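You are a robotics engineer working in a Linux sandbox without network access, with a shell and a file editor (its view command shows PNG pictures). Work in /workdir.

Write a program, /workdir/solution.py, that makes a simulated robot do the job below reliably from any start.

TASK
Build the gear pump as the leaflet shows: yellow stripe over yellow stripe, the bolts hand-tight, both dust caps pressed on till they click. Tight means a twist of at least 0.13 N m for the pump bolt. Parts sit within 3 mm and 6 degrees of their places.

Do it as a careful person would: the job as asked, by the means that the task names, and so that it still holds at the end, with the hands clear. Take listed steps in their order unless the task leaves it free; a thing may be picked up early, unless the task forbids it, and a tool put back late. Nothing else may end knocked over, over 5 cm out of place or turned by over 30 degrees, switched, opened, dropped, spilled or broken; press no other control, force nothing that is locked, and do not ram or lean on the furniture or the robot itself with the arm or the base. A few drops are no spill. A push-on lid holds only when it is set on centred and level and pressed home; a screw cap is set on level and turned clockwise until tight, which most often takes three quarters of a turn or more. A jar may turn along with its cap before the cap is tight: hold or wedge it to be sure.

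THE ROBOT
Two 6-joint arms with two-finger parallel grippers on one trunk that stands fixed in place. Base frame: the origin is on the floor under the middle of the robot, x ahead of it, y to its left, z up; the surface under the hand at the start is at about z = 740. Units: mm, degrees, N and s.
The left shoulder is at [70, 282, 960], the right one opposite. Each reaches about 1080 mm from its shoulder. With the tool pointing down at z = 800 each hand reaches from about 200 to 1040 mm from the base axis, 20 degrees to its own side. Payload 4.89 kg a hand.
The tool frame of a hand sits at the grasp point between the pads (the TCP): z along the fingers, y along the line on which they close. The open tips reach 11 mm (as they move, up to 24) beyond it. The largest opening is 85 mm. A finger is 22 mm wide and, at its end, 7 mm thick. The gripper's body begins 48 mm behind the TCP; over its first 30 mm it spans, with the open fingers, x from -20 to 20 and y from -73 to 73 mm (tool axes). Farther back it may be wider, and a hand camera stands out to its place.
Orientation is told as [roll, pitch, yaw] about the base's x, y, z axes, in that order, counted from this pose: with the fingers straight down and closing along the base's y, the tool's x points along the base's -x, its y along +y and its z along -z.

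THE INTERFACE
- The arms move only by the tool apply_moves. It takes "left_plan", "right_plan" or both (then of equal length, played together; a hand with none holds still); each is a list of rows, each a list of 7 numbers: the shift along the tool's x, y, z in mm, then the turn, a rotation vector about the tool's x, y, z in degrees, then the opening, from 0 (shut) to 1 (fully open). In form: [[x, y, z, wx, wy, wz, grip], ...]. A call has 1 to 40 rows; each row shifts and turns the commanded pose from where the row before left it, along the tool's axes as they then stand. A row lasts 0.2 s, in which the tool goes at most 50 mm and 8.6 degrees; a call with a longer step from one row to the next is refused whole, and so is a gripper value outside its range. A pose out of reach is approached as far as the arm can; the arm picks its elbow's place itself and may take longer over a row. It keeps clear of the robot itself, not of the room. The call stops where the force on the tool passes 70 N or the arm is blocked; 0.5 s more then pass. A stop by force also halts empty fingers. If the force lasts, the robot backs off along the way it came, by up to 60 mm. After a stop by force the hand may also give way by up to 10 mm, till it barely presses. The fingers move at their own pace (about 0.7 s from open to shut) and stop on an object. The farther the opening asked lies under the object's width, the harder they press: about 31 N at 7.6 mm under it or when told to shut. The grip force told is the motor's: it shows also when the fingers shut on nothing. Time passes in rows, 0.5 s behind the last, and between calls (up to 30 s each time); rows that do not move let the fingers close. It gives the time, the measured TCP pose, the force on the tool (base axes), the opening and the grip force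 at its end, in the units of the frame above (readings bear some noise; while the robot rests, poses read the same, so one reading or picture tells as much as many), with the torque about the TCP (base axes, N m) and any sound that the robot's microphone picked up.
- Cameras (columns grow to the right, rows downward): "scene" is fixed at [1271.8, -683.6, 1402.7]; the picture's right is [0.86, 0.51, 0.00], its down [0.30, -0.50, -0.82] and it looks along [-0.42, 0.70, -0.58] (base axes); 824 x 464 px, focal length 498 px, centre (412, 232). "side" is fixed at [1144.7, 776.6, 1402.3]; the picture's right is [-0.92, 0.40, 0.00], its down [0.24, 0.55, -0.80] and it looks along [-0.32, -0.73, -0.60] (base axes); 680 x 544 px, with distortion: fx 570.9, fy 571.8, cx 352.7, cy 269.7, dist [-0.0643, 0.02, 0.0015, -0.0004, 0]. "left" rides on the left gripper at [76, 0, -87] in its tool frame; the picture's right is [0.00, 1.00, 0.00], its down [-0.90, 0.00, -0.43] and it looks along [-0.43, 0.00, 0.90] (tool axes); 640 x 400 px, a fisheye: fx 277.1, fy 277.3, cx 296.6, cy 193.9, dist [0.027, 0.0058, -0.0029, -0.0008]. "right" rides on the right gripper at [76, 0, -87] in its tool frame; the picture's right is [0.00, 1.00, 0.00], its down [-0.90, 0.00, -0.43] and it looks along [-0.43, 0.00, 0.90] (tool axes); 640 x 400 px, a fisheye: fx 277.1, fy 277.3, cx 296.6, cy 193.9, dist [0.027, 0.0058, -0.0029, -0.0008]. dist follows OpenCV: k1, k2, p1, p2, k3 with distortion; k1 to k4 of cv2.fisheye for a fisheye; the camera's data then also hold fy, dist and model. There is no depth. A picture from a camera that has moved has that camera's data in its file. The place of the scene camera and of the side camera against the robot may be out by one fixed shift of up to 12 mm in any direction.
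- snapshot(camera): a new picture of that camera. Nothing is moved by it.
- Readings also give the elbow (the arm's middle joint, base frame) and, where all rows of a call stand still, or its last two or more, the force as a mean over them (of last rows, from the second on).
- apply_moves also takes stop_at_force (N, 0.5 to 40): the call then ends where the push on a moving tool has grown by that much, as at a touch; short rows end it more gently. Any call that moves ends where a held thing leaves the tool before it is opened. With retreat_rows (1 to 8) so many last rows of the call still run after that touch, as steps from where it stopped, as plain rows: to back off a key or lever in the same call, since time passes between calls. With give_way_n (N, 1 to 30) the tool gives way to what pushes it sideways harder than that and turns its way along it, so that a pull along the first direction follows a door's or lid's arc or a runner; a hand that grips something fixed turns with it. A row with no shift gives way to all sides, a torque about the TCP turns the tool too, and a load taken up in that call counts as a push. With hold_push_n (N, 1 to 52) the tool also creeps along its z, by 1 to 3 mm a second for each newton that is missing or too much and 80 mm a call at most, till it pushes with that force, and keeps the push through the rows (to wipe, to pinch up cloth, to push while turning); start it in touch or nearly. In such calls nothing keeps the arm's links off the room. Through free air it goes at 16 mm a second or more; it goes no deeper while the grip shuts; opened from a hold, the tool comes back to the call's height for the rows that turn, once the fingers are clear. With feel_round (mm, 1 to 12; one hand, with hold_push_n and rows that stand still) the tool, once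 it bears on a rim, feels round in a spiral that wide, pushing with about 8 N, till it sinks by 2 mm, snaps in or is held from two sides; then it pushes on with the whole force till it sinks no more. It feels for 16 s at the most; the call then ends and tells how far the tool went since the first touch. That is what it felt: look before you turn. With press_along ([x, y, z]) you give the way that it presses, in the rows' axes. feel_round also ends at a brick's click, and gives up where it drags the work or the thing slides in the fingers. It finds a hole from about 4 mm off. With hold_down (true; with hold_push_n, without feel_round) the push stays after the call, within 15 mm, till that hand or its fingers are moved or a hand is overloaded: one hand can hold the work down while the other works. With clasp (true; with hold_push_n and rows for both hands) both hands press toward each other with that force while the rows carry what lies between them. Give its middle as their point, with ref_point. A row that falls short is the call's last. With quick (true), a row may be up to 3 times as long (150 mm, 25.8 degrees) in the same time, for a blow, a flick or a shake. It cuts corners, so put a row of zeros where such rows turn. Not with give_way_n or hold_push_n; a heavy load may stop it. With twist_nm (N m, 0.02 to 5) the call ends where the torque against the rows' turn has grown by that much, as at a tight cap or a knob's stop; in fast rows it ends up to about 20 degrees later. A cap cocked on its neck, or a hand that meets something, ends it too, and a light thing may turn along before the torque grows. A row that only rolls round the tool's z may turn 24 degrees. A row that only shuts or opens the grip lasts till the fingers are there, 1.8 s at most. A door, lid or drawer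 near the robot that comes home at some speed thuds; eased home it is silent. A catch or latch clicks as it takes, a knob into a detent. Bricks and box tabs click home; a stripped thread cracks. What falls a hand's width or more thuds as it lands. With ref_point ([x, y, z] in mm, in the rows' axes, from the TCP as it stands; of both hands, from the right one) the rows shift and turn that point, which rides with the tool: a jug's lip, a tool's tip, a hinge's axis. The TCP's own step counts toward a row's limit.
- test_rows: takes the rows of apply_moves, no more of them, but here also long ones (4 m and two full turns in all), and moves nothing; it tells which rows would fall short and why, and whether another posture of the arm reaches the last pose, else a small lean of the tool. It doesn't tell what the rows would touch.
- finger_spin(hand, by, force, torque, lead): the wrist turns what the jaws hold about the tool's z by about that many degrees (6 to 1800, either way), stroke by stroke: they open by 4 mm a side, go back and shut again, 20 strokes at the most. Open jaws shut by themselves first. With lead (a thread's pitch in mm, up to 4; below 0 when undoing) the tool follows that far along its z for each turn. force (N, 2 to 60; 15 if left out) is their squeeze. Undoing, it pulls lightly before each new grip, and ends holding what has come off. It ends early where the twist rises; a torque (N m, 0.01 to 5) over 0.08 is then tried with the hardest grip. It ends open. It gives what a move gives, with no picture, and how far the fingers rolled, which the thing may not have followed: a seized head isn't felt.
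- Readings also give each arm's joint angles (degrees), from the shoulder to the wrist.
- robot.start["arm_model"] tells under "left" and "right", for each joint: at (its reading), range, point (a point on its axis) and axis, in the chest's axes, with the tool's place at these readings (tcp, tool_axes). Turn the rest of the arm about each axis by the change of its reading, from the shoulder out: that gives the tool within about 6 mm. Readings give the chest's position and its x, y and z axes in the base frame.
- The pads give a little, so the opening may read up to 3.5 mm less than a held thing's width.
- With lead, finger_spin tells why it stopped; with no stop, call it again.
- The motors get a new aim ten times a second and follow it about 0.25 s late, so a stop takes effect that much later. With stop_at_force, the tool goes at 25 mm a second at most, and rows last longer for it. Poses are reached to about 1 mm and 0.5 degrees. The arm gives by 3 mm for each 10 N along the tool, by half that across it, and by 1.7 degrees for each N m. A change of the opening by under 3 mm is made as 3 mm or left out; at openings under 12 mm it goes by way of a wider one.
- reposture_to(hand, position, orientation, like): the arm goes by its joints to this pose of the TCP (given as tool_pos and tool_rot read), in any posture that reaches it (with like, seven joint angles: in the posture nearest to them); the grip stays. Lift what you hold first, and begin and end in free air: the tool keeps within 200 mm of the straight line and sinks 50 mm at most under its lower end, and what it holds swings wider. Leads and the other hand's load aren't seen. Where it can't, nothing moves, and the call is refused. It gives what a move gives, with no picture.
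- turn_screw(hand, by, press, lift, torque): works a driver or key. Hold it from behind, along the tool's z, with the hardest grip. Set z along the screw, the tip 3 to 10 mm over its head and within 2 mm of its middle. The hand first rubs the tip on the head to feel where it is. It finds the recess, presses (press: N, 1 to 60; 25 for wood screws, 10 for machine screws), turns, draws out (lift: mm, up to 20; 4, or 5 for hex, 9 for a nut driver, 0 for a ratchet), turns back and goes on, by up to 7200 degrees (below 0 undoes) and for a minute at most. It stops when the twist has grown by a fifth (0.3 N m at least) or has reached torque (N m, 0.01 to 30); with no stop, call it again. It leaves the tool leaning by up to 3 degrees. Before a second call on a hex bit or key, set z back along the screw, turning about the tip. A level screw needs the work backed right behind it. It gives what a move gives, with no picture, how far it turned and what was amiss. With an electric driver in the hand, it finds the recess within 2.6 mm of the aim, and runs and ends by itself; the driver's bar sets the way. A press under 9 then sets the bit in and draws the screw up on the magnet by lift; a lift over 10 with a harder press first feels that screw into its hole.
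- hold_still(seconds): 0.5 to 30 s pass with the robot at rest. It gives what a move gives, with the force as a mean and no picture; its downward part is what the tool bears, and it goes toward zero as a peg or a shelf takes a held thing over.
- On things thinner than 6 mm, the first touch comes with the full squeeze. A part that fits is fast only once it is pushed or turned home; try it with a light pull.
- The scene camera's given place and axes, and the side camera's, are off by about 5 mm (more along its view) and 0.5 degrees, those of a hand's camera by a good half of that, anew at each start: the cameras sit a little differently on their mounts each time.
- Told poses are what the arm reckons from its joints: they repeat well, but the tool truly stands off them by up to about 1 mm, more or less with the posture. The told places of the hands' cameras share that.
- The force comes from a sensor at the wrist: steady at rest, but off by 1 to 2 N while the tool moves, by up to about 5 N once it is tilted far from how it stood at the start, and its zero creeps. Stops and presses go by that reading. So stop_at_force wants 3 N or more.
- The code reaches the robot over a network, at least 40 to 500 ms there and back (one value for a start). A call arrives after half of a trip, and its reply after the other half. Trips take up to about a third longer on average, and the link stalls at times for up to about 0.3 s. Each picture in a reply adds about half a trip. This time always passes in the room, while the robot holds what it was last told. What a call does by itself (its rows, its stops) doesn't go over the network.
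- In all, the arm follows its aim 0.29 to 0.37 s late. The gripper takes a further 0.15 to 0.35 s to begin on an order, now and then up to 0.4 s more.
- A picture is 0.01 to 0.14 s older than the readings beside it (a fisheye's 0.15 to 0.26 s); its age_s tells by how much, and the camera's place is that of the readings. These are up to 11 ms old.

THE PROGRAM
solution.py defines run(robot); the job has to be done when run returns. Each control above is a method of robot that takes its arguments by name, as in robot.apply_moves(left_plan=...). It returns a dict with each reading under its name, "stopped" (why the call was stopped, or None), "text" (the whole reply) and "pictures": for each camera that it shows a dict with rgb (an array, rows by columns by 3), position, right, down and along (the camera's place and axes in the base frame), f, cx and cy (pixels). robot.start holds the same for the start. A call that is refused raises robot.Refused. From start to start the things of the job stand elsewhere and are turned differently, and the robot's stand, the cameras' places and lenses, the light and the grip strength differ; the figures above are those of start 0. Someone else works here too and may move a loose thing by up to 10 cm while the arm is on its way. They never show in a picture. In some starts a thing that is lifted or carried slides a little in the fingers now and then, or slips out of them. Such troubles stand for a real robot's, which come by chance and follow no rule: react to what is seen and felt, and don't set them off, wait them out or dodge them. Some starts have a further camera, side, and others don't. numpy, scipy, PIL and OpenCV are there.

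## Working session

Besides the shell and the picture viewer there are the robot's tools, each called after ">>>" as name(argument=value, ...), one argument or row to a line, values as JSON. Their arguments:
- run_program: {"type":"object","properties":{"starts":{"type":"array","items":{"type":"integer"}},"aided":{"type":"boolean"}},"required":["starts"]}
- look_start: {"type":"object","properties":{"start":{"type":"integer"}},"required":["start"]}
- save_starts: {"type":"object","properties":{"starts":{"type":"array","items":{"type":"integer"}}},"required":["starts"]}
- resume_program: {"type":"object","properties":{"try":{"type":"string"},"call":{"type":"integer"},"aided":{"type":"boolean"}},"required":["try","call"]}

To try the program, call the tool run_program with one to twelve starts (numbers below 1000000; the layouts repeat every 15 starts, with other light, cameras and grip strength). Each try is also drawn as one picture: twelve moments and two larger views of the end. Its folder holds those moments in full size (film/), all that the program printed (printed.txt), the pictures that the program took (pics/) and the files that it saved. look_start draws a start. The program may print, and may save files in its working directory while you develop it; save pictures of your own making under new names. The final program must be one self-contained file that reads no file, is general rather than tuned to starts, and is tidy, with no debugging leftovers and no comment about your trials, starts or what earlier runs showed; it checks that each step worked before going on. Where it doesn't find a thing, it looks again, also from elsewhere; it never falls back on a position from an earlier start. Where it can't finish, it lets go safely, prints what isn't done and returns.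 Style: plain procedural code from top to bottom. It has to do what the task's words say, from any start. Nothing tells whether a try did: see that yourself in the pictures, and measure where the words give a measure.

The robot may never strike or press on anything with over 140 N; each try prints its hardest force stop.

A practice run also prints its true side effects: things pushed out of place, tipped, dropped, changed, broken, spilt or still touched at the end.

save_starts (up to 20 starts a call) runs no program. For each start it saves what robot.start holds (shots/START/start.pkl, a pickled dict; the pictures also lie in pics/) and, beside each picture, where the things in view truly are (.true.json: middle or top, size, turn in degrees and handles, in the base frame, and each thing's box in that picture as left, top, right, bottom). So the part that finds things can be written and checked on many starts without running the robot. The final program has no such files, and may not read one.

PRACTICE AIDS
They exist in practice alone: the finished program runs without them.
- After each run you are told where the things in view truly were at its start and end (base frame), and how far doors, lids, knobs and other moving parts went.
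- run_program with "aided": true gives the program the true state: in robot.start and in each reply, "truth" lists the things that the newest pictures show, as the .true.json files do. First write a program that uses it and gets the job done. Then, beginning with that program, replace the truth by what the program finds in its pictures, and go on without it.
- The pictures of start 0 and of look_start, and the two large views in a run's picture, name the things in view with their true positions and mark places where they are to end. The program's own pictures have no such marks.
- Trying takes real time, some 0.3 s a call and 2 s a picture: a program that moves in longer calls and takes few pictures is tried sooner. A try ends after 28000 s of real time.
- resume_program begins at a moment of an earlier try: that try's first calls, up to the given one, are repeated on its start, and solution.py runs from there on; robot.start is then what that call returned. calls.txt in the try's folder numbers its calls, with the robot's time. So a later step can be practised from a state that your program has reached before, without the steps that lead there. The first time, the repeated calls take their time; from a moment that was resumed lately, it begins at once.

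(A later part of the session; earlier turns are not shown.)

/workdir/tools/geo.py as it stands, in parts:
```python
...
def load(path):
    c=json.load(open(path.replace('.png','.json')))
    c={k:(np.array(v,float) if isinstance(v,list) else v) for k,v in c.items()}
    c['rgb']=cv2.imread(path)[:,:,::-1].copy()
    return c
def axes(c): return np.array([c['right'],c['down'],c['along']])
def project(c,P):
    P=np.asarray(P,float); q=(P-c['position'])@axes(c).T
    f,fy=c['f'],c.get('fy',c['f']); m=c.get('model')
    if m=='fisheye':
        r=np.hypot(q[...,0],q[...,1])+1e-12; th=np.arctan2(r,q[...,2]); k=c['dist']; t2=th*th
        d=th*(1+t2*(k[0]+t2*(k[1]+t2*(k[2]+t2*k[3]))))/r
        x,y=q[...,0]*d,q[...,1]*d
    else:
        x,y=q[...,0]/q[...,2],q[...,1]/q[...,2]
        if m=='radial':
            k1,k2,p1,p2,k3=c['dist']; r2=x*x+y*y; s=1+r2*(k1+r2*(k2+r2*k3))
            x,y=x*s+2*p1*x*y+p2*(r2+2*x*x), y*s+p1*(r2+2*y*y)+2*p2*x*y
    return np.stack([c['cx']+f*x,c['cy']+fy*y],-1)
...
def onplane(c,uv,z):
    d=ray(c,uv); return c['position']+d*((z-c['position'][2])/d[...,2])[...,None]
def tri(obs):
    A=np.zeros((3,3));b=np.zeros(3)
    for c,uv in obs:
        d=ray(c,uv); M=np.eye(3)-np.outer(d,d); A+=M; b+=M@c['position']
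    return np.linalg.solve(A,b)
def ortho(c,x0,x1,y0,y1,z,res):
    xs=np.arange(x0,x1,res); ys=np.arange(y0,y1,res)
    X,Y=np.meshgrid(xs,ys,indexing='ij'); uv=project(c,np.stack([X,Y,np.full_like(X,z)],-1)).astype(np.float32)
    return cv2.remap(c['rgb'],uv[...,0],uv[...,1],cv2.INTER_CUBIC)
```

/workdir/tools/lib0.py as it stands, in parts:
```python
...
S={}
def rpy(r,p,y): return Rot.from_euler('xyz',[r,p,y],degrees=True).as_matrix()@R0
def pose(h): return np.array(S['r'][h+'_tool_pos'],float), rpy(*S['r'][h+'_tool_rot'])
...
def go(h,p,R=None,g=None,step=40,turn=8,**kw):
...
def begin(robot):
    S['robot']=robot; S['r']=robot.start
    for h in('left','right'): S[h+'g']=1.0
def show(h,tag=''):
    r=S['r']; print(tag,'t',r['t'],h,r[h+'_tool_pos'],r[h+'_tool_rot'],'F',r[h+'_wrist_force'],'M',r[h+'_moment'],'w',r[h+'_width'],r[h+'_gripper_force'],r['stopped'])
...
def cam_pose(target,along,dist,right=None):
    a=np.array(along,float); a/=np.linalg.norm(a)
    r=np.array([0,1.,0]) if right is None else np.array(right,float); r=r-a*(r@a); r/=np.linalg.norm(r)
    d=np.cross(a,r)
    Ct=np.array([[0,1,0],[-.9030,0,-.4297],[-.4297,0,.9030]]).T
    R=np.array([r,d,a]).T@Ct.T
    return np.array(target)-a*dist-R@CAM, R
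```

View /workdir/view/a.png

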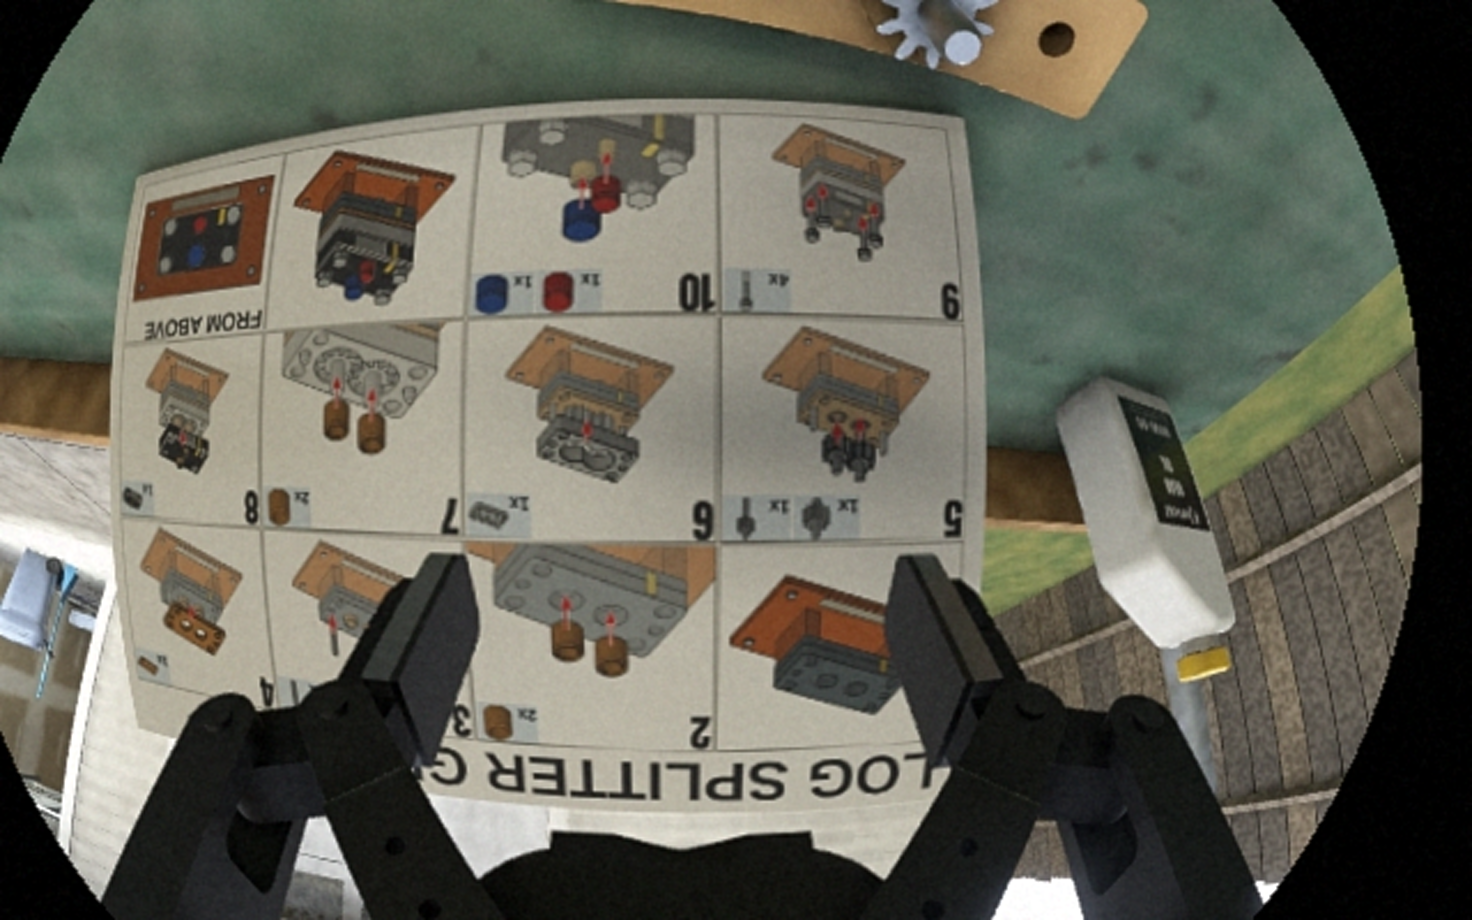

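```bash
cd /workdir/tools; python3 -c "
from geo import *
import glob
bl=np.array([1010,190,740.]); br=np.array([1081,-218,740.]); v=np.array([151,26,268.])
a,b=np.meshgrid(np.linspace(-.02,1.02,1500),np.linspace(1.02,-.02,1120))
P=bl+a[...,None]*(br-bl)+b[...,None]*v
out=[]
for n in ('011','018'):
    c=load(f'../runs/002_start2/pics/{n}_left.png'); uv=project(c,P).astype(np.float32)
    out.append(cv2.remap(c['rgb'],uv[...,0],uv[...,1],cv2.INTER_LANCZOS4))
o=out[0].copy(); o[520:]=out[1][520:]
cv2.imwrite('../view/a.png',o[:,:,::-1])
"
```

```text
(no output)
```

View /workdir/view/a.png

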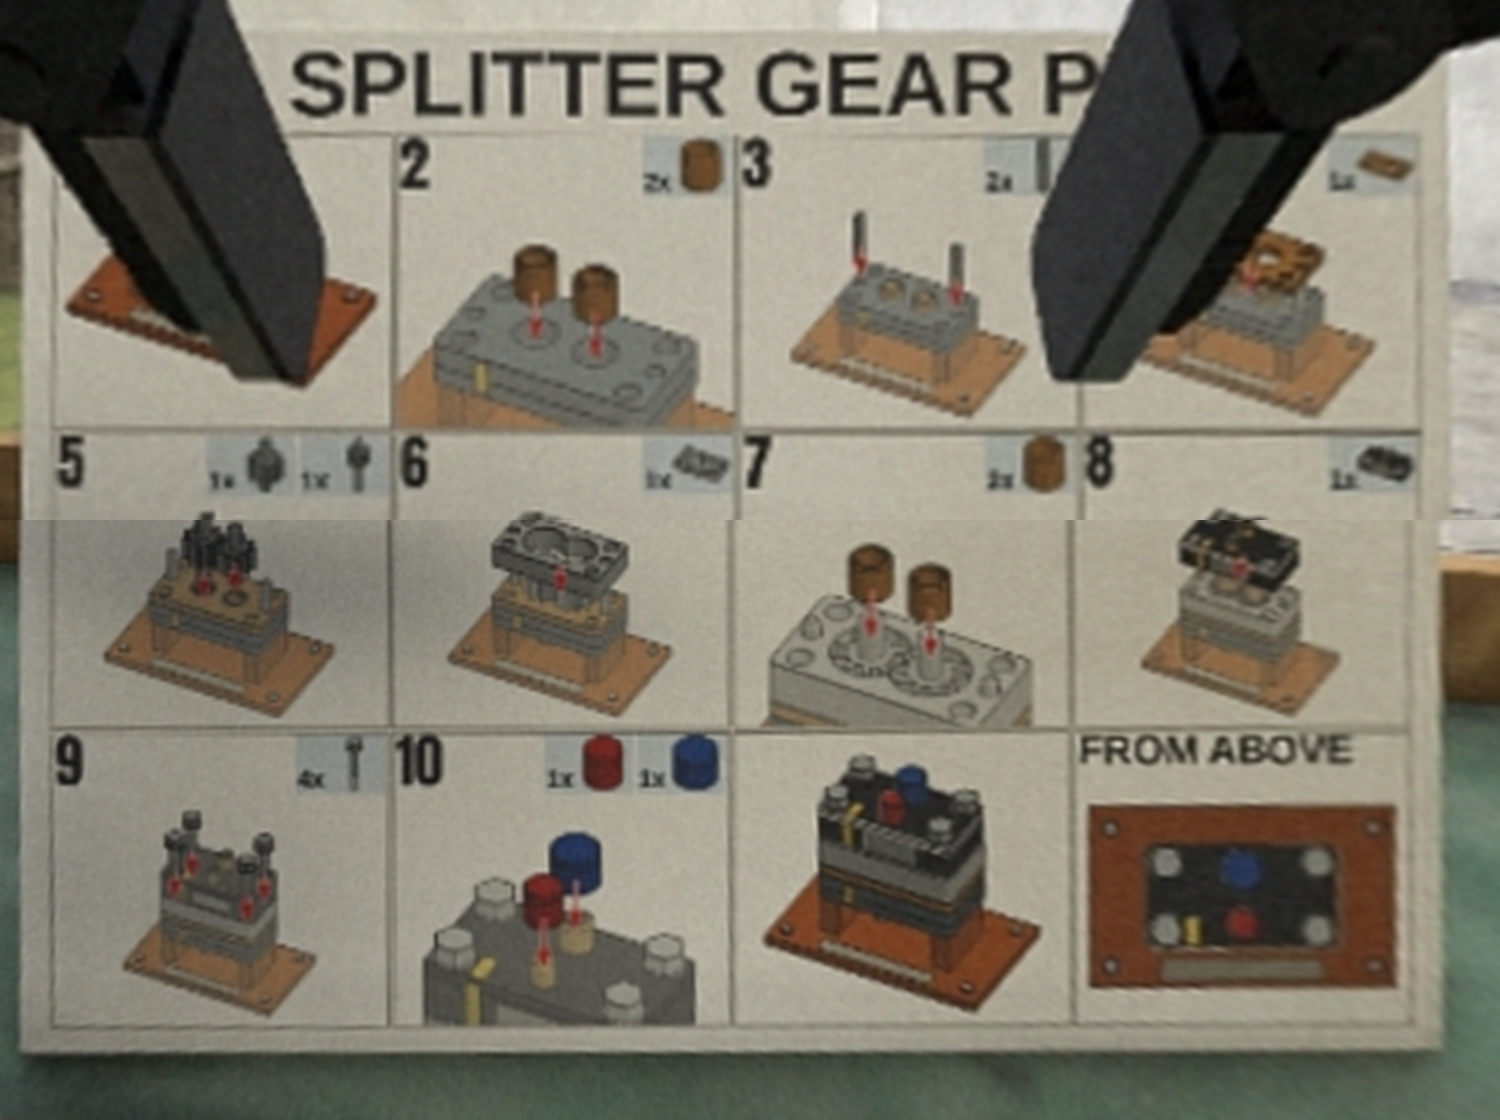

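```bash
cd /workdir; cat >> tools/lib0.py <<'E'
SIDE={'left':1,'right':-1}
LIM=np.array([[-170,170],[-95,112],[2,164],[-66,273],[-170,170],[-175,175]],float)
def ik(h,p,R):
    s=SIDE[h]; B=np.array([60,420.*s,960]); z=R[:,2]; c=np.array(p)-242*z-B
    r=np.hypot(c[0],c[1])
    if r<140: return None
    psi=np.arctan2(c[1],c[0])+s*np.arcsin(134/r)
    e=np.array([np.cos(psi),np.sin(psi),0]); n=np.array([-e[1],e[0],0]); u=np.cross(z,n); u/=np.linalg.norm(u)
    v=np.cross(n,u)
    q6=90+s*np.degrees(np.arctan2(np.cross(v,z)@u,v@z))
    w=c-100*u; a,b=w@e,w[2]; d=np.hypot(a,b)
    cq=(d*d-425**2-392**2)/(2*425*392)
    q4=np.degrees(np.arccos(np.clip(cq,-1,1)))
    q2=np.degrees(np.arctan2(a,b)-np.arctan2(392*np.sin(np.radians(q4)),425+392*np.cos(np.radians(q4))))
    phi=np.degrees(np.arctan2(-u[2],u@e))
    x=R[:,0]; q7=s*np.degrees(np.arctan2(np.cross(-u,x)@-z,-u@x))
    return np.array([-s*np.degrees(psi),q2,q4,q2+q4-phi,q6,q7]), 817-d
E
cd tools; python3 -c "
from lib0 import *
print(ik('left',[955.5,-18.1,997.8],rpy(0.1,-33.5,9.5)),'[22.5, 76.0, 0.0, 1.2, 106.4, 107.1, 27.5]')
print(ik('right',[508.6,-354.7,1080.9],rpy(0,0,0)),'[-8.9, -7.4, 0.0, 106.0, 98.6, 90.0, -8.9]')
from geo import *
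a=load('../shots/0/pics/000_scene.png');b=load('../shots/0/pics/000_side.png')
print(tri([(a,(266,281)),(b,(404,205))]),tri([(a,(379,195)),(b,(528,327))]),onplane(b,(464,90),1008),onplane(a,(326,84),1008))
print(tri([(a,(409,244)),(b,(324,262))]))
"
```

```text
(array([ 22.44785139,  76.50397016,   0.        , 105.77557208,
       107.06979537,  27.48923777]), np.float64(-0.1509635248446557)) [22.5, 76.0, 0.0, 1.2, 106.4, 107.1, 27.5]
(array([ -8.9109994,  -7.3712411, 105.9667785,  98.5955374,  90.       ,
        -8.9109994]), np.float64(324.42273515680324)) [-8.9, -7.4, 0.0, 106.0, 98.6, 90.0, -8.9]
[ 613.56024089 -176.39937329  747.80626742] [600.95448368 246.45032386 732.30135242] [ 492.59250905 -157.59563011 1008.        ] [ 499.86384427  213.35793682 1008.        ]
[858.53432856   4.40266555 802.37382023]
```

```bash
cd /workdir; cat > /tmp/main.py <<'E'
def snap(h):
    return S['robot'].snapshot(camera=h)['pictures'][h]
def run(robot):
    begin(robot)
    bl=np.array([613,-176,742.]); br=np.array([601,246,742.]); v=np.array([-153,-4,268.])
    u=br-bl; n=np.cross(u,v); n/=np.linalg.norm(n)
    if n[0]<0: n=-n
    h='left'
    go(h,[720,250,1100],rpy(0,0,-90))
    go(h,[720,100,1100],rpy(0,0,-179))
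    for fu,fv,d in [(.5,.5,300),(.14,.47,160),(.38,.47,160),(.62,.47,160),(.62,.7,160),(.86,.7,160),(.86,.47,160)]:
        p,R=cam_pose(bl+fu*u+fv*v,-n,d,right=-u)
        print(ik(h,p,R))
        r=go(h,p,R); show(h); snap(h)
    go(h,[720,100,1100],rpy(0,0,-179))
    go(h,[720,250,1100],rpy(0,0,-90))
    for p,yaw in [((850,60,900),0),((850,0,880),0),((850,0,880),-90),((850,0,880),-179),((850,0,880),-90),((850,0,880),0),((850,0,880),90),((930,172,830),33),((930,342,830),0),((850,314,800),0),((850,314,800),90),((740,200,850),0),((740,52,900),0),((628,307,800),0)]:
        R=rpy(0,0,yaw); print(ik(h,p,R))
        q=pose(h)[0]
        if np.linalg.norm(q[:2]-p[:2])>70:
            go(h,[q[0],q[1],max(q[2],920)]); go(h,[p[0],p[1],920],R)
        go(h,p,R); show(h); snap(h)
    go(h,[700,300,1000],rpy(0,0,0))
    h='right'
    for p,yaw in [((841,-288,830),0),((750,-231,890),0),((750,-160,880),0),((863,-404,790),0)]:
        R=rpy(0,0,yaw); print(ik(h,p,R))
        q=pose(h)[0]
        if np.linalg.norm(q[:2]-p[:2])>70:
            go(h,[q[0],q[1],max(q[2],920)]); go(h,[p[0],p[1],920],R)
        go(h,p,R); show(h); snap(h)
    robot.snapshot(camera='scene'); robot.snapshot(camera='side')
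E
cat tools/lib0.py /tmp/main.py > solution.py
```

```text
(no output)
```

>>> run_program(
  starts=[0],
  aided=true,
)

```text
start 0: the program ran to its end; ended at 117 s after 79 calls; force stops 0; side effects: none; picture: runs/003_start0/film.png
truly, at the start (base frame, mm): bronze bushing middle [739.0, -76.0, 750.0], turned -115.0 degrees; bronze bushing middle [863.0, -404.0, 750.0], turned 4.0 degrees; bronze bushing middle [977.0, -185.0, 750.0], turned 53.0 degrees; bronze bushing middle [686.0, -258.0, 750.0], turned 57.0 degrees; dowel pin middle [750.0, -181.0, 799.0], turned 90.0 degrees; dowel pin middle [750.0, -141.0, 799.0], turned 90.0 degrees; drive gear middle [740.0, 52.0, 790.0], turned 132.0 degrees; idler gear middle [750.0, -231.0, 813.0], turned 90.0 degrees; wear plate middle [841.0, -288.0, 753.0], turned 89.0 degrees; gear housing middle [950.0, 172.0, 751.0], turned 123.0 degrees; pump cover middle [940.0, 342.0, 761.0], turned 95.0 degrees; blue dust cap middle [628.0, 307.0, 749.0], turned -109.0 degrees; red dust cap middle [758.0, -11.0, 749.0], turned -148.0 degrees; pump bolt middle [680.0, 207.0, 747.0], turned -177.0 degrees; pump bolt middle [852.0, 314.0, 747.0], turned -1.0 degrees; pump bolt middle [971.0, 54.0, 747.0], turned -9.0 degrees
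truly, at the end (base frame, mm): bronze bushing middle [739.0, -76.0, 750.0], turned -115.0 degrees; bronze bushing middle [863.0, -404.0, 750.0], turned 4.0 degrees; bronze bushing middle [977.0, -185.0, 750.0], turned 53.0 degrees; bronze bushing middle [686.0, -258.0, 750.0], turned 57.0 degrees; dowel pin middle [750.0, -181.0, 799.0], turned 90.0 degrees; dowel pin middle [750.0, -141.0, 799.0], turned 90.0 degrees; drive gear middle [740.0, 52.0, 790.0], turned 132.0 degrees; idler gear middle [750.0, -231.0, 813.0], turned 90.0 degrees; wear plate middle [841.0, -288.0, 753.0], turned 89.0 degrees; gear housing middle [950.0, 172.0, 751.0], turned 123.0 degrees; pump cover middle [1022.0, 318.0, 761.0], turned 89.0 degrees; blue dust cap middle [628.0, 307.0, 749.0], turned -109.0 degrees; red dust cap middle [758.0, -11.0, 749.0], turned -148.0 degrees; pump bolt middle [680.0, 207.0, 747.0], turned -177.0 degrees; pump bolt middle [852.0, 314.0, 747.0], turned -1.0 degrees; pump bolt middle [971.0, 54.0, 747.0], turned -9.0 degrees
0, 32.9] F [-0.6, -1.1, 0.8] M [0.14, -0.09, 0.01] w 85.1 0.1 None
(array([ -3.70129265,  63.19422376,  38.53094   , 101.72516376,
        90.        ,  -3.70129265]), np.float64(45.675171525472365))
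 t 66.0 left [929.4, 341.8, 830.2] [0.1, 0.2, -0.2] F [-0.2, 0.1, 0.0] M [-0.01, -0.03, 0.0] w 85.1 0.0 None
(array([ -2.03601833,  52.32093655,  64.64819852, 116.96913507,
        90.        ,  -2.03601833]), np.float64(126.37931169036847))
 t 71.9 left [849.2, 313.4, 799.8] [-0.1, 0.3, 0.3] F [-0.5, -0.6, 0.2] M [0.07, -0.08, 0.0] w 85.1 0.1 None
(array([ -2.03601833,  52.32093655,  64.64819852, 116.96913507,
        90.        ,  87.96398167]), np.float64(126.37931169036847))
 t 75.7 left [850.4, 314.1, 800.4] [0.0, 0.3, 89.9] F [-0.6, -0.5, 0.2] M [0.07, -0.08, -0.02] w 85.1 0.0 None
(array([  7.12154884,  38.57958295,  82.13875011, 120.71833306,
        90.        ,   7.12154884]), np.float64(200.6702975598845))
 t 82.4 left [739.9, 199.9, 850.3] [-0.1, 0.1, 0.2] F [-0.3, -0.2, 0.4] M [0.02, -0.05, 0.01] w 85.1 0.0 None
(array([ 18.44101131,  43.19720011,  65.83420934, 109.03140945,
        90.        ,  18.44101131]), np.float64(130.9286689285667))
 t 87.0 left [740.3, 52.3, 900.7] [-0.1, 0.1, -0.2] F [-0.4, -0.7, 0.4] M [0.1, -0.07, 0.02] w 85.1 0.1 None
(array([ -2.12666921,  28.35933096, 109.78969636, 138.14902732,
        90.        ,  -2.12666921]), np.float64(346.3856094945035))
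 t 92.7 left [628.2, 306.8, 799.4] [0.2, -0.1, 0.2] F [-0.5, -0.6, 0.1] M [0.07, -0.1, 0.01] w 85.1 0.0 None
(array([ -0.14675607,  49.69582545,  64.86032893, 114.55615438,
        90.        ,  -0.14675607]), np.float64(127.18761053672074))
 t 100.1 right [841.5, -287.9, 829.7] [0.0, 0.0, 0.0] F [-0.1, -0.2, 0.5] M [0.02, -0.01, -0.01] w 85.1 0.0 None
(array([  4.52287825,  36.07567479,  79.86912712, 115.94480191,
        90.        ,   4.52287825]), np.float64(190.18428412989056))
 t 104.9 right [750.0, -230.9, 890.4] [0.2, 0.5, 0.0] F [-0.2, 0.2, 0.4] M [-0.06, -0.01, 0.0] w 85.1 0.1 None
(array([ 10.17648362,  39.45008285,  75.63211056, 115.08219341,
        90.        ,  10.17648362]), np.float64(171.26662844808743))
 t 109.3 right [749.9, -160.9, 879.8] [0.0, 0.0, 0.0] F [-0.4, 0.1, 0.4] M [-0.03, -0.06, -0.02] w 85.1 0.2 None
(array([ -8.46272135,  53.82723473,  63.3172292 , 117.14446393,
        90.        ,  -8.46272135]), np.float64(121.36175211808222))
 t 115.2 right [862.8, -403.9, 790.0] [-0.2, 0.2, 0.0] F [-0.5, -0.1, 0.4] M [-0.01, -0.1, 0.0] w 85.1 0.0 None
```

```bash
cd /workdir; ls runs/003_start0/pics/*.png | xargs -n1 basename | tr '\n' ' '; cat > tools/sheet.py <<'E'
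import cv2,sys,numpy as np
def sheet(files,out='view/a.png',cols=2,scale=1.0,crop=None):
    ims=[]
    for f in files:
        im=cv2.imread(f) if isinstance(f,str) else f
        if crop: im=im[crop[1]:crop[3],crop[0]:crop[2]]
        im=cv2.resize(im,None,fx=scale,fy=scale,interpolation=cv2.INTER_CUBIC if scale>1 else cv2.INTER_AREA)
        if isinstance(f,str): cv2.putText(im,f.split('/')[-1][:-4],(3,14),0,.5,(0,255,255),1)
        ims.append(im)
    H=max(i.shape[0] for i in ims);W=max(i.shape[1] for i in ims)
    rows=-(-len(ims)//cols); o=np.zeros((rows*H,min(cols,len(ims))*W,3),np.uint8)
    for k,i in enumerate(ims): o[k//cols*H:k//cols*H+i.shape[0],k%cols*W:k%cols*W+i.shape[1]]=i
    cv2.imwrite(out,o)
if __name__=='__main__':
    import argparse
    p=argparse.ArgumentParser(); p.add_argument('f',nargs='+'); p.add_argument('-c',type=int,default=2); p.add_argument('-s',type=float,default=1); p.add_argument('-r',type=int,nargs=4); p.add_argument('-o',default='view/a.png')
    a=p.parse_args(); sheet(a.f,a.o,a.c,a.s,a.r)
E
python3 - <<'E'
import sys,glob,cv2; sys.path.insert(0,'tools')
from sheet import *
f=sorted(glob.glob('runs/003_start0/pics/*left.png'))[1:]
sheet([cv2.imread(x)[::-1,::-1][90:320,230:460] for x in f[1:7]],cols=3,scale=2.3)
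E
```

```text
000_left.png 000_right.png 000_scene.png 000_side.png 005_left.png 007_left.png 010_left.png 012_left.png 014_left.png 017_left.png 019_left.png 027_left.png 029_left.png 032_left.png 034_left.png 037_left.png 039_left.png 042_left.png 047_left.png 052_left.png 057_left.png 059_left.png 064_left.png 069_left.png 074_left.png 080_right.png 085_right.png 090_right.png 095_right.png 096_scene.png 097_side.png 
```

View /workdir/view/a.png

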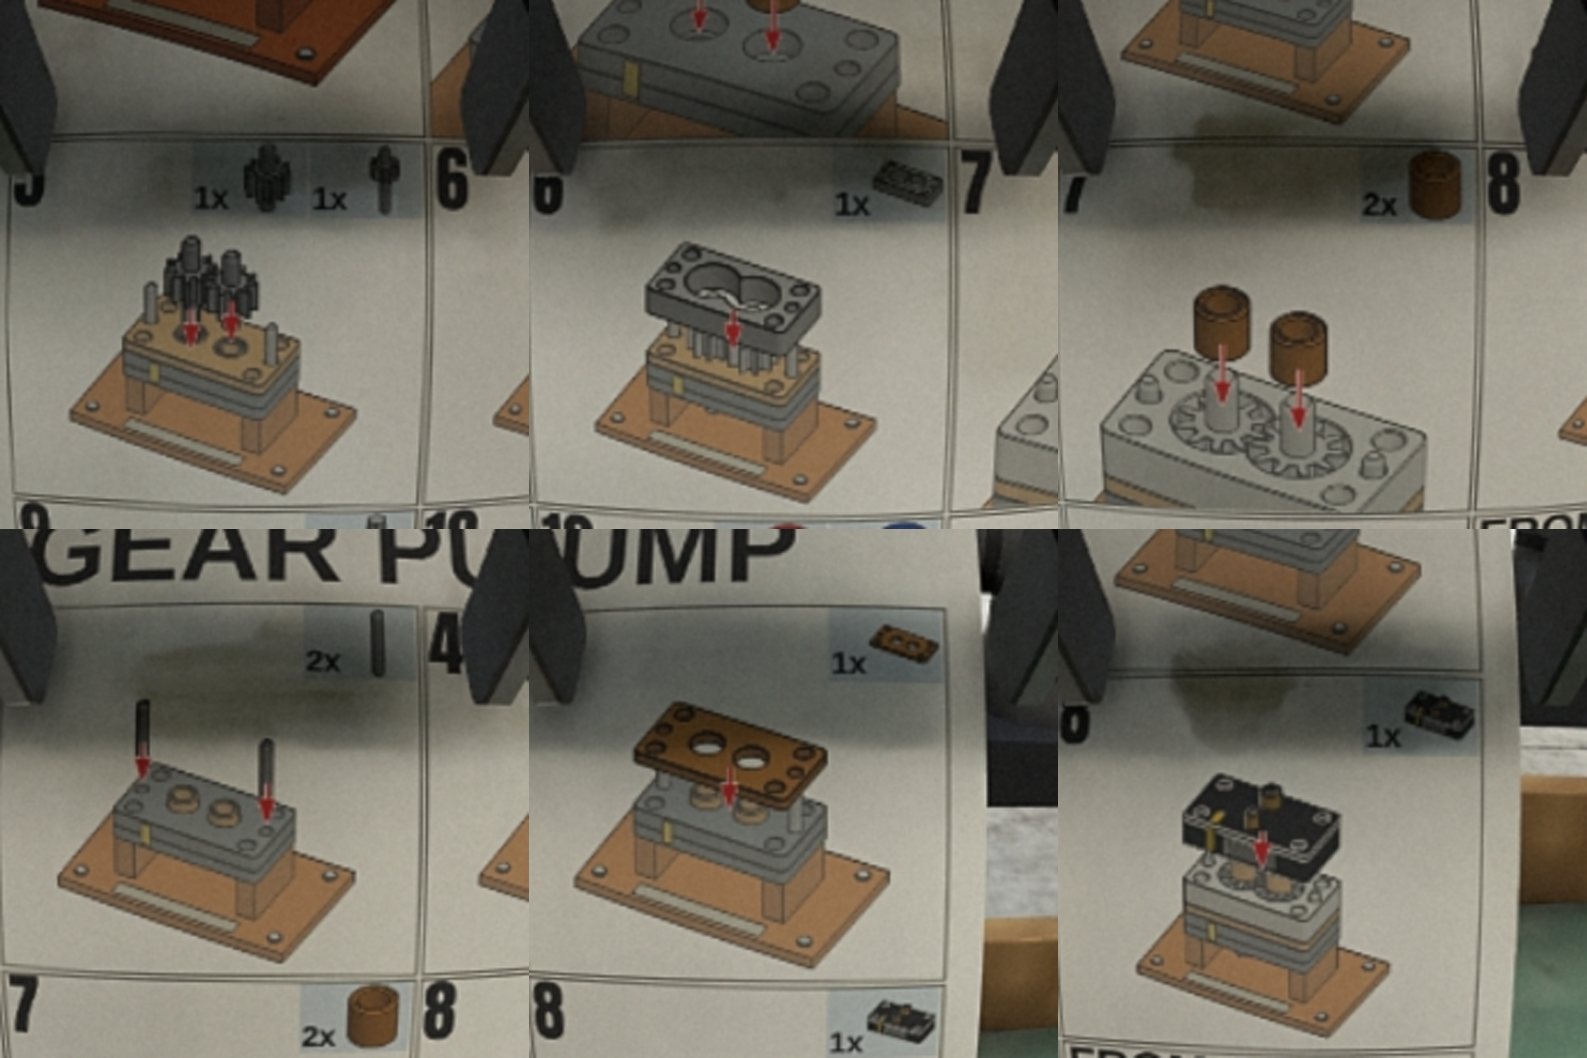

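```bash
cd /workdir; P=runs/003_start0/pics; python3 tools/sheet.py $P/027_left.png $P/029_left.png $P/032_left.png $P/039_left.png $P/047_left.png $P/052_left.png -c 2 -s 1.3 -r 20 0 580 330; python3 tools/sheet.py $P/057_left.png $P/069_left.png $P/074_left.png $P/080_right.png $P/085_right.png $P/095_right.png -c 2 -s 1.3 -r 20 0 580 330 -o view/b.png
```

```text
(no output)
```

View /workdir/view/a.png

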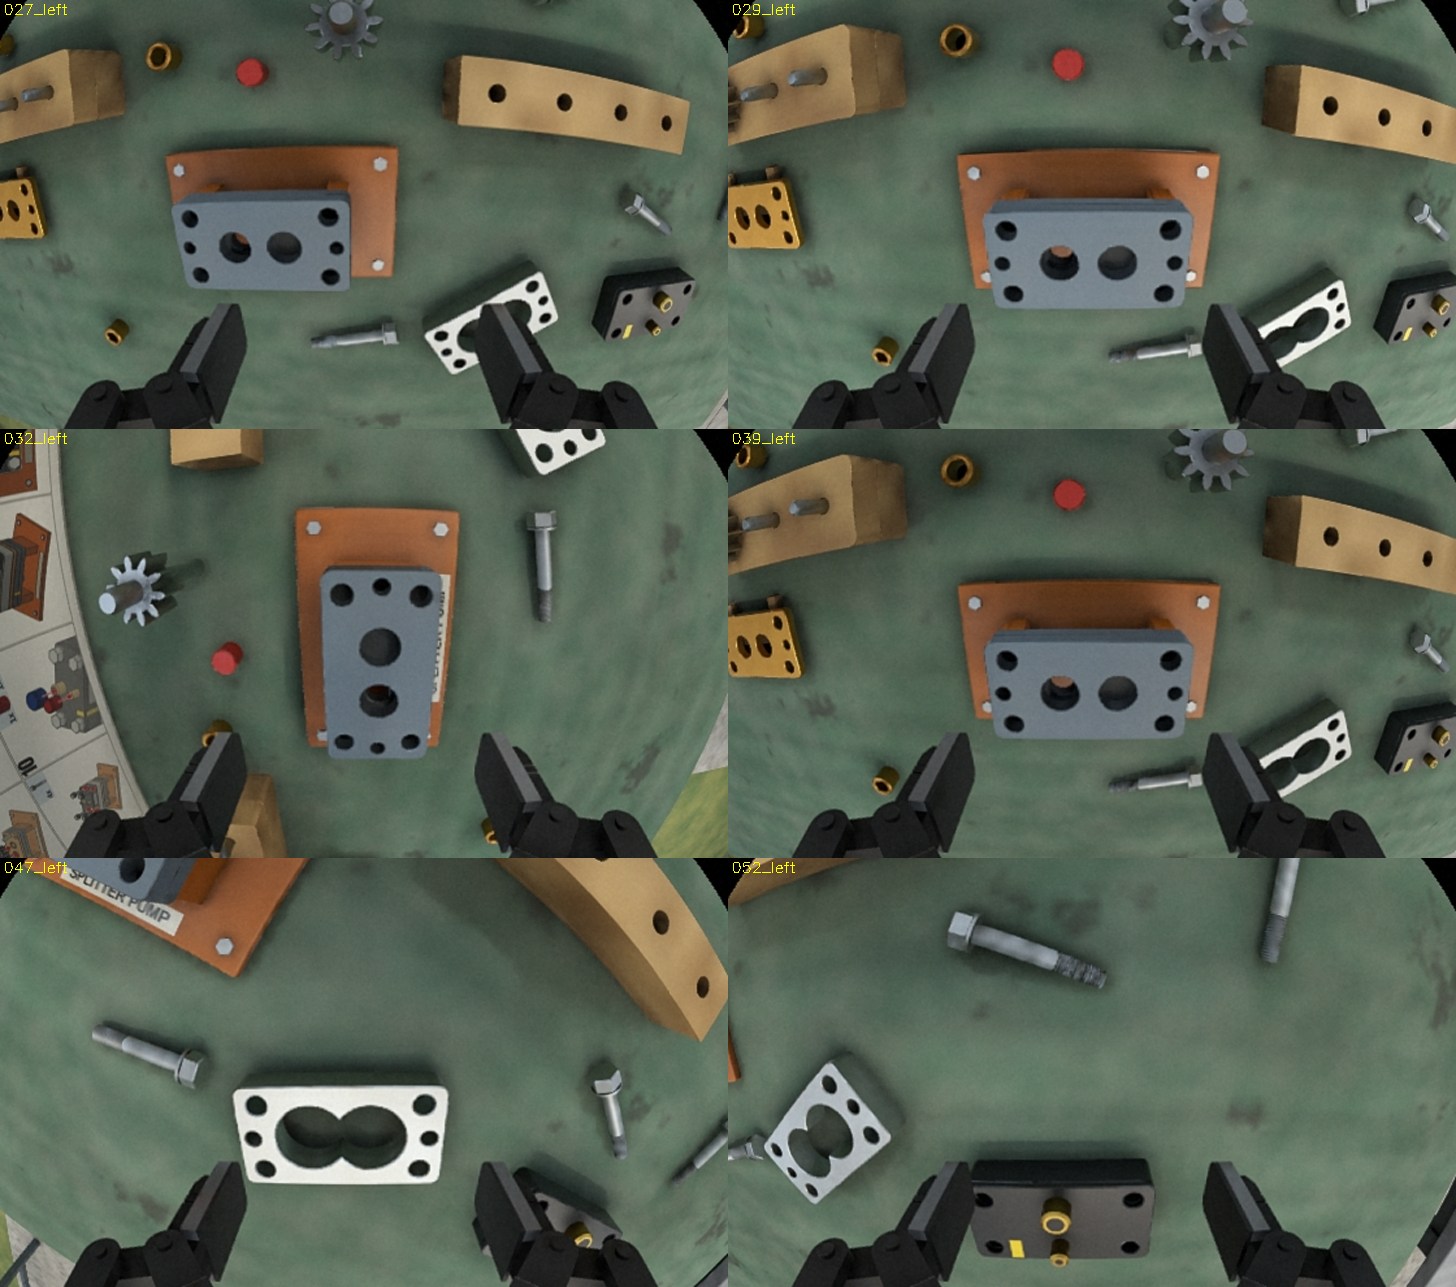

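View /workdir/view/b.png

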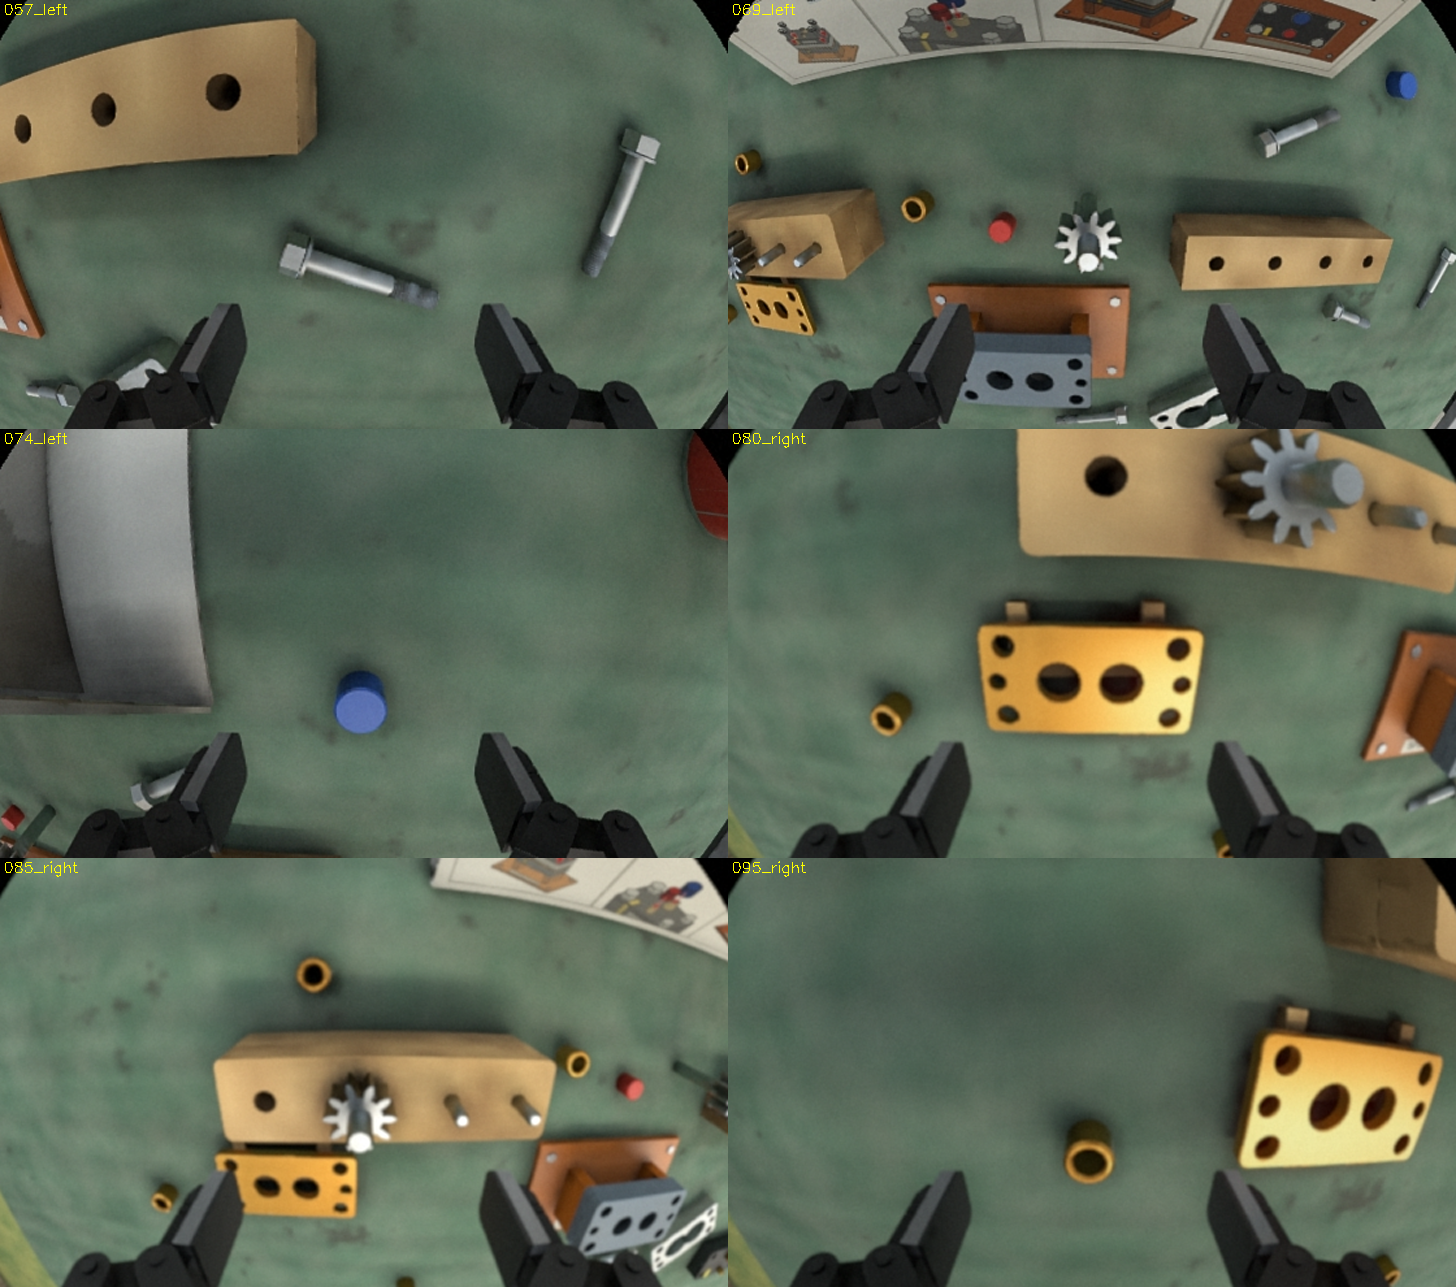

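```bash
cd /workdir/tools; cat > meas1.py <<'E'
from geo import *
from scipy.optimize import least_squares
from scipy import ndimage as ndi
P='../runs/003_start0/pics/'
cams=[load(P+n+'_left.png') for n in ('027','029','032','034','037','039','042','069')]
def corr(c,x):
    A=axes(c); c=dict(c); c['position']=c['position']+x[:3]@A
    A2=Rot.from_rotvec(np.radians(x[3:6])).as_matrix().T@A
    c['right'],c['down'],c['along']=A2; return c
def edges(c,pts,nrm,span,n=25):
    g=ndi.gaussian_filter(c['rgb'].astype(float).mean(2),.7)
    t=np.linspace(-span,span,n); uv=project(c,pts[:,None]+t[None,:,None]*nrm[:,None])
    v=ndi.map_coordinates(g,[uv[...,1],uv[...,0]],order=1); d=np.gradient(v,axis=1)
    k=np.clip(d.argmax(1),1,n-2); i=np.arange(len(k)); a,b,e=d[i,k-1],d[i,k],d[i,k+1]
    tt=t[k]+(t[1]-t[0])*np.clip(.5*(a-e)/(a-2*b+e-1e-9),-1,1)
    return project(c,pts+tt[:,None]*nrm), b
H=np.array([[850,-15,10],[850,15,10],[850,-45,4],[850,45,4],[832,-44,5.5],[832,44,5.5],[868,-44,5.5],[868,44,5.5]],float)
x=np.r_[np.zeros(6),795,H.ravel()]
an=np.linspace(0,2*np.pi,24,endpoint=False); N=np.c_[np.cos(an),np.sin(an),0*an]
import sys
o=[ortho(c,810,890,-65,65,796,.25) for c in cams[:8]]
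cv2.imwrite('../view/a.png',np.vstack([np.hstack(o[:3]),np.hstack([o[3],o[6],o[7]])])[:,:,::-1])
for span in (5,4,3,2,1.5,1.5):
    obs=[]
    for ci,c in enumerate(cams):
        cc=corr(c,x)
        for j,(a,b,r) in enumerate(x[7:].reshape(-1,3)):
            uv,w=edges(cc,np.array([a,b,x[6]])+r*N,N,span); obs.append((ci,j,uv))
    def res(x):
        cs=[corr(c,x) for c in cams]; h=x[7:].reshape(-1,3)
        return np.concatenate([np.linalg.norm(onplane(cs[ci],uv,x[6])[:,:2]-h[j,:2],axis=1)-h[j,2] for ci,j,uv in obs]+[x[:3]/30,x[3:6]/3])
    s=least_squares(res,x,loss='cauchy',f_scale=.3); x=s.x
    print(x[:7].round(2),np.median(abs(s.fun)))
print(x[7:].reshape(-1,3).round(2))
r=s.fun[:-6].reshape(len(cams),8,24)
print(np.array([[2*(r[i]*N[:,k]).mean() for k in (0,1)] for i in range(len(cams))]).round(2))
np.save('cal0.npy',x[:6])
E
python3 meas1.py
```

```text
[ 11.17 -52.56 116.27  -3.04  -3.69  -1.08 692.47] 1.6962694283451263
[ 17.5  -35.62  90.7   -2.94  -6.37  -3.18 732.73] 1.2331888478112705
[ 16.63 -40.15  96.3   -3.51  -6.21  -3.03 728.17] 0.9673058629280833
[ 15.11  -6.34  24.36  -2.52  -5.4   -2.99 802.2 ] 0.7030472853423788
[ 12.57   5.92  -2.99  -1.91  -4.33  -2.16 826.97] 0.5967496397387277
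[  4.94   5.38  -4.36  -0.97  -1.69  -1.36 819.29] 0.45597086064616166
[[859.27 -14.16   9.46]
 [851.49  19.46   7.31]
 [846.63 -38.13   5.09]
 [841.04  38.24   5.05]
 [842.37 -39.01   5.05]
 [830.03  42.16   2.45]
 [859.98 -42.54   3.81]
 [860.47  44.36   6.17]]
[[-0.92 -0.26]
 [ 0.37 -0.18]
 [ 0.1   0.17]
 [ 0.32 -0.04]
 [ 0.07  0.22]
 [ 0.44  0.03]
 [ 0.44 -0.03]
 [-0.22  1.02]]
```

View /workdir/view/a.png

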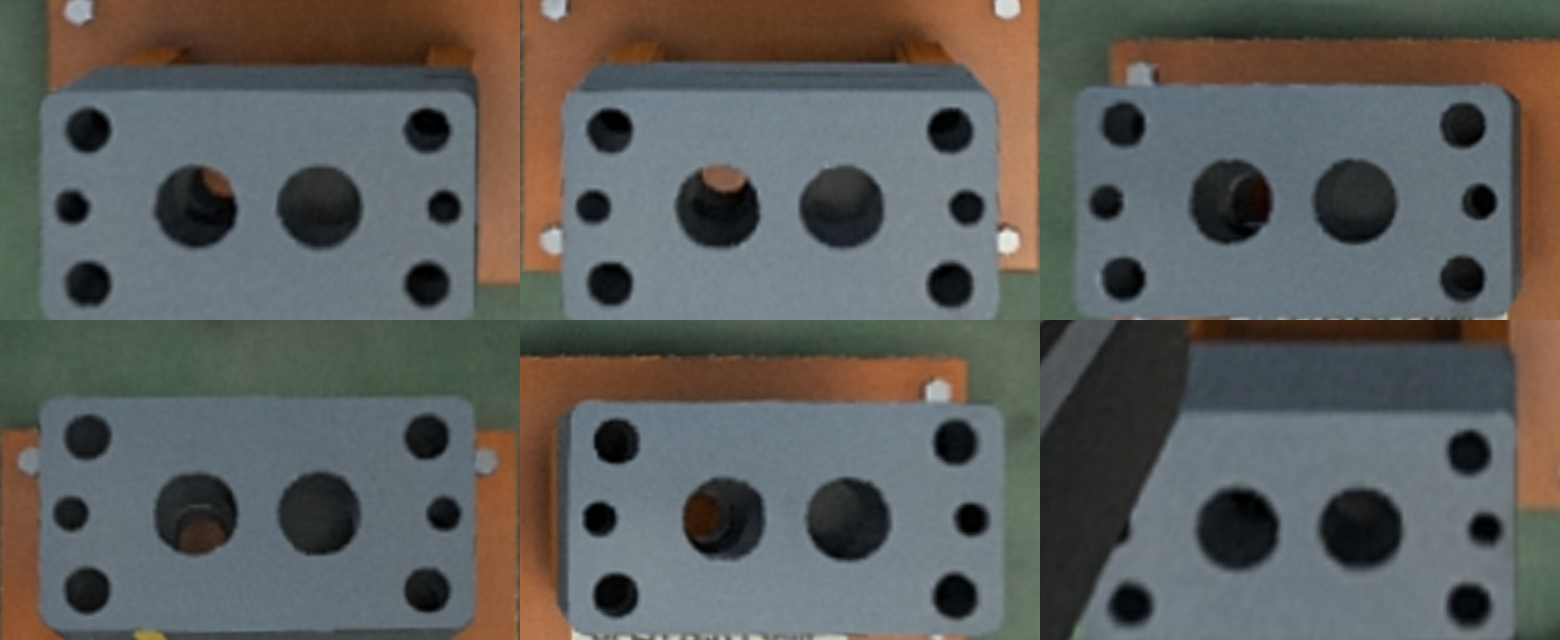

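```bash
cd /workdir/tools; sed -i 's/^H=.*/H=np.array([[860.3,-15.3,10],[860.3,15.3,10],[860.3,-46.3,4],[860.3,46.3,4],[841.2,-42.3,5.5],[841.2,42.3,5.5],[879.4,-42.3,5.5],[879.4,42.3,5.5]],float)/; s/np.zeros(6),795/np.zeros(6),797.5/; s/for span in (5,4,3,2,1.5,1.5)/for span in (3,2.5,2,1.5,1.5)/; s/,.069.)\]/)]/; s/cv2.imwrite.*//' meas1.py; python3 meas1.py
```

```text
[ 3.7000e-01 -1.8200e+00  1.0400e+00 -2.5000e-01 -2.3000e-01  2.2000e-01
  7.9726e+02] 0.13451466409542556
[ 3.6000e-01 -1.5800e+00  6.1000e-01 -2.6000e-01 -2.3000e-01  2.1000e-01
  7.9785e+02] 0.1273272725256236
[ 3.5000e-01 -1.4800e+00  2.6000e-01 -2.7000e-01 -2.2000e-01  2.0000e-01
  7.9819e+02] 0.1330179579422266
[ 3.700e-01 -1.590e+00  4.700e-01 -2.700e-01 -2.300e-01  2.100e-01
  7.979e+02] 0.1632091700704119
[ 3.8000e-01 -1.6000e+00  4.5000e-01 -2.7000e-01 -2.3000e-01  2.1000e-01
  7.9791e+02] 0.16293643872598462
[[859.74 -15.52  10.22]
 [859.89  15.    10.28]
 [859.67 -46.18   4.08]
 [860.17  45.58   4.07]
 [840.67 -42.03   5.46]
 [841.17  41.64   5.52]
 [878.55 -42.26   5.48]
 [879.06  41.44   5.47]]
[[ 0.01  0.02]
 [ 0.06 -0.14]
 [-0.    0.04]
 [-0.02 -0.12]
 [-0.12  0.09]
 [ 0.07  0.15]
 [-0.01 -0.03]]
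```

```bash
cd /workdir/tools; cat >> geo.py <<'E'
def corr(c,x):
    A=axes(c); c=dict(c); c['position']=c['position']+x[:3]@A
    A2=Rot.from_rotvec(np.radians(x[3:6])).as_matrix().T@A
    c['right'],c['down'],c['along']=A2; return c
def oview(c,cx,cy,z,yaw=0,hx=40,hy=65,res=.25,grid=10):
    a,b=np.meshgrid(np.arange(-hx,hx,res),np.arange(-hy,hy,res),indexing='ij'); t=np.radians(yaw)
    uv=project(c,np.stack([cx+a*np.cos(t)-b*np.sin(t),cy+a*np.sin(t)+b*np.cos(t),z+0*a],-1)).astype(np.float32)
    im=cv2.remap(c['rgb'],uv[...,0],uv[...,1],cv2.INTER_CUBIC)[:,:,::-1].copy()
    if grid:
        for i in range(-200,201,grid):
            for j in range(-200,201,grid):
                cv2.circle(im,(int(round((j+hy)/res)),int(round((i+hx)/res))),2 if i==j==0 else 1,(255,0,255),-1)
    return im
E
python3 - <<'E'
from geo import *
from sheet import sheet
P='../runs/003_start0/pics/'; x=np.load('cal0.npy')
L=lambda n:corr(load(P+n+'_left.png'),x)
sheet([oview(L('047'),950,172,762,33),oview(L('052'),940,342,768,5),oview(L('029'),940,342,768,5),
oview(L('057'),852,314,747,-19),oview(L('059'),852,314,747,-19),oview(L('052'),940,342,782,5),
oview(L('032'),740,52,820,0),oview(L('069'),740,52,820,0),oview(L('069'),740,52,840,0)],out='../view/a.png',cols=3)
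E
```

```text
(no output)
```

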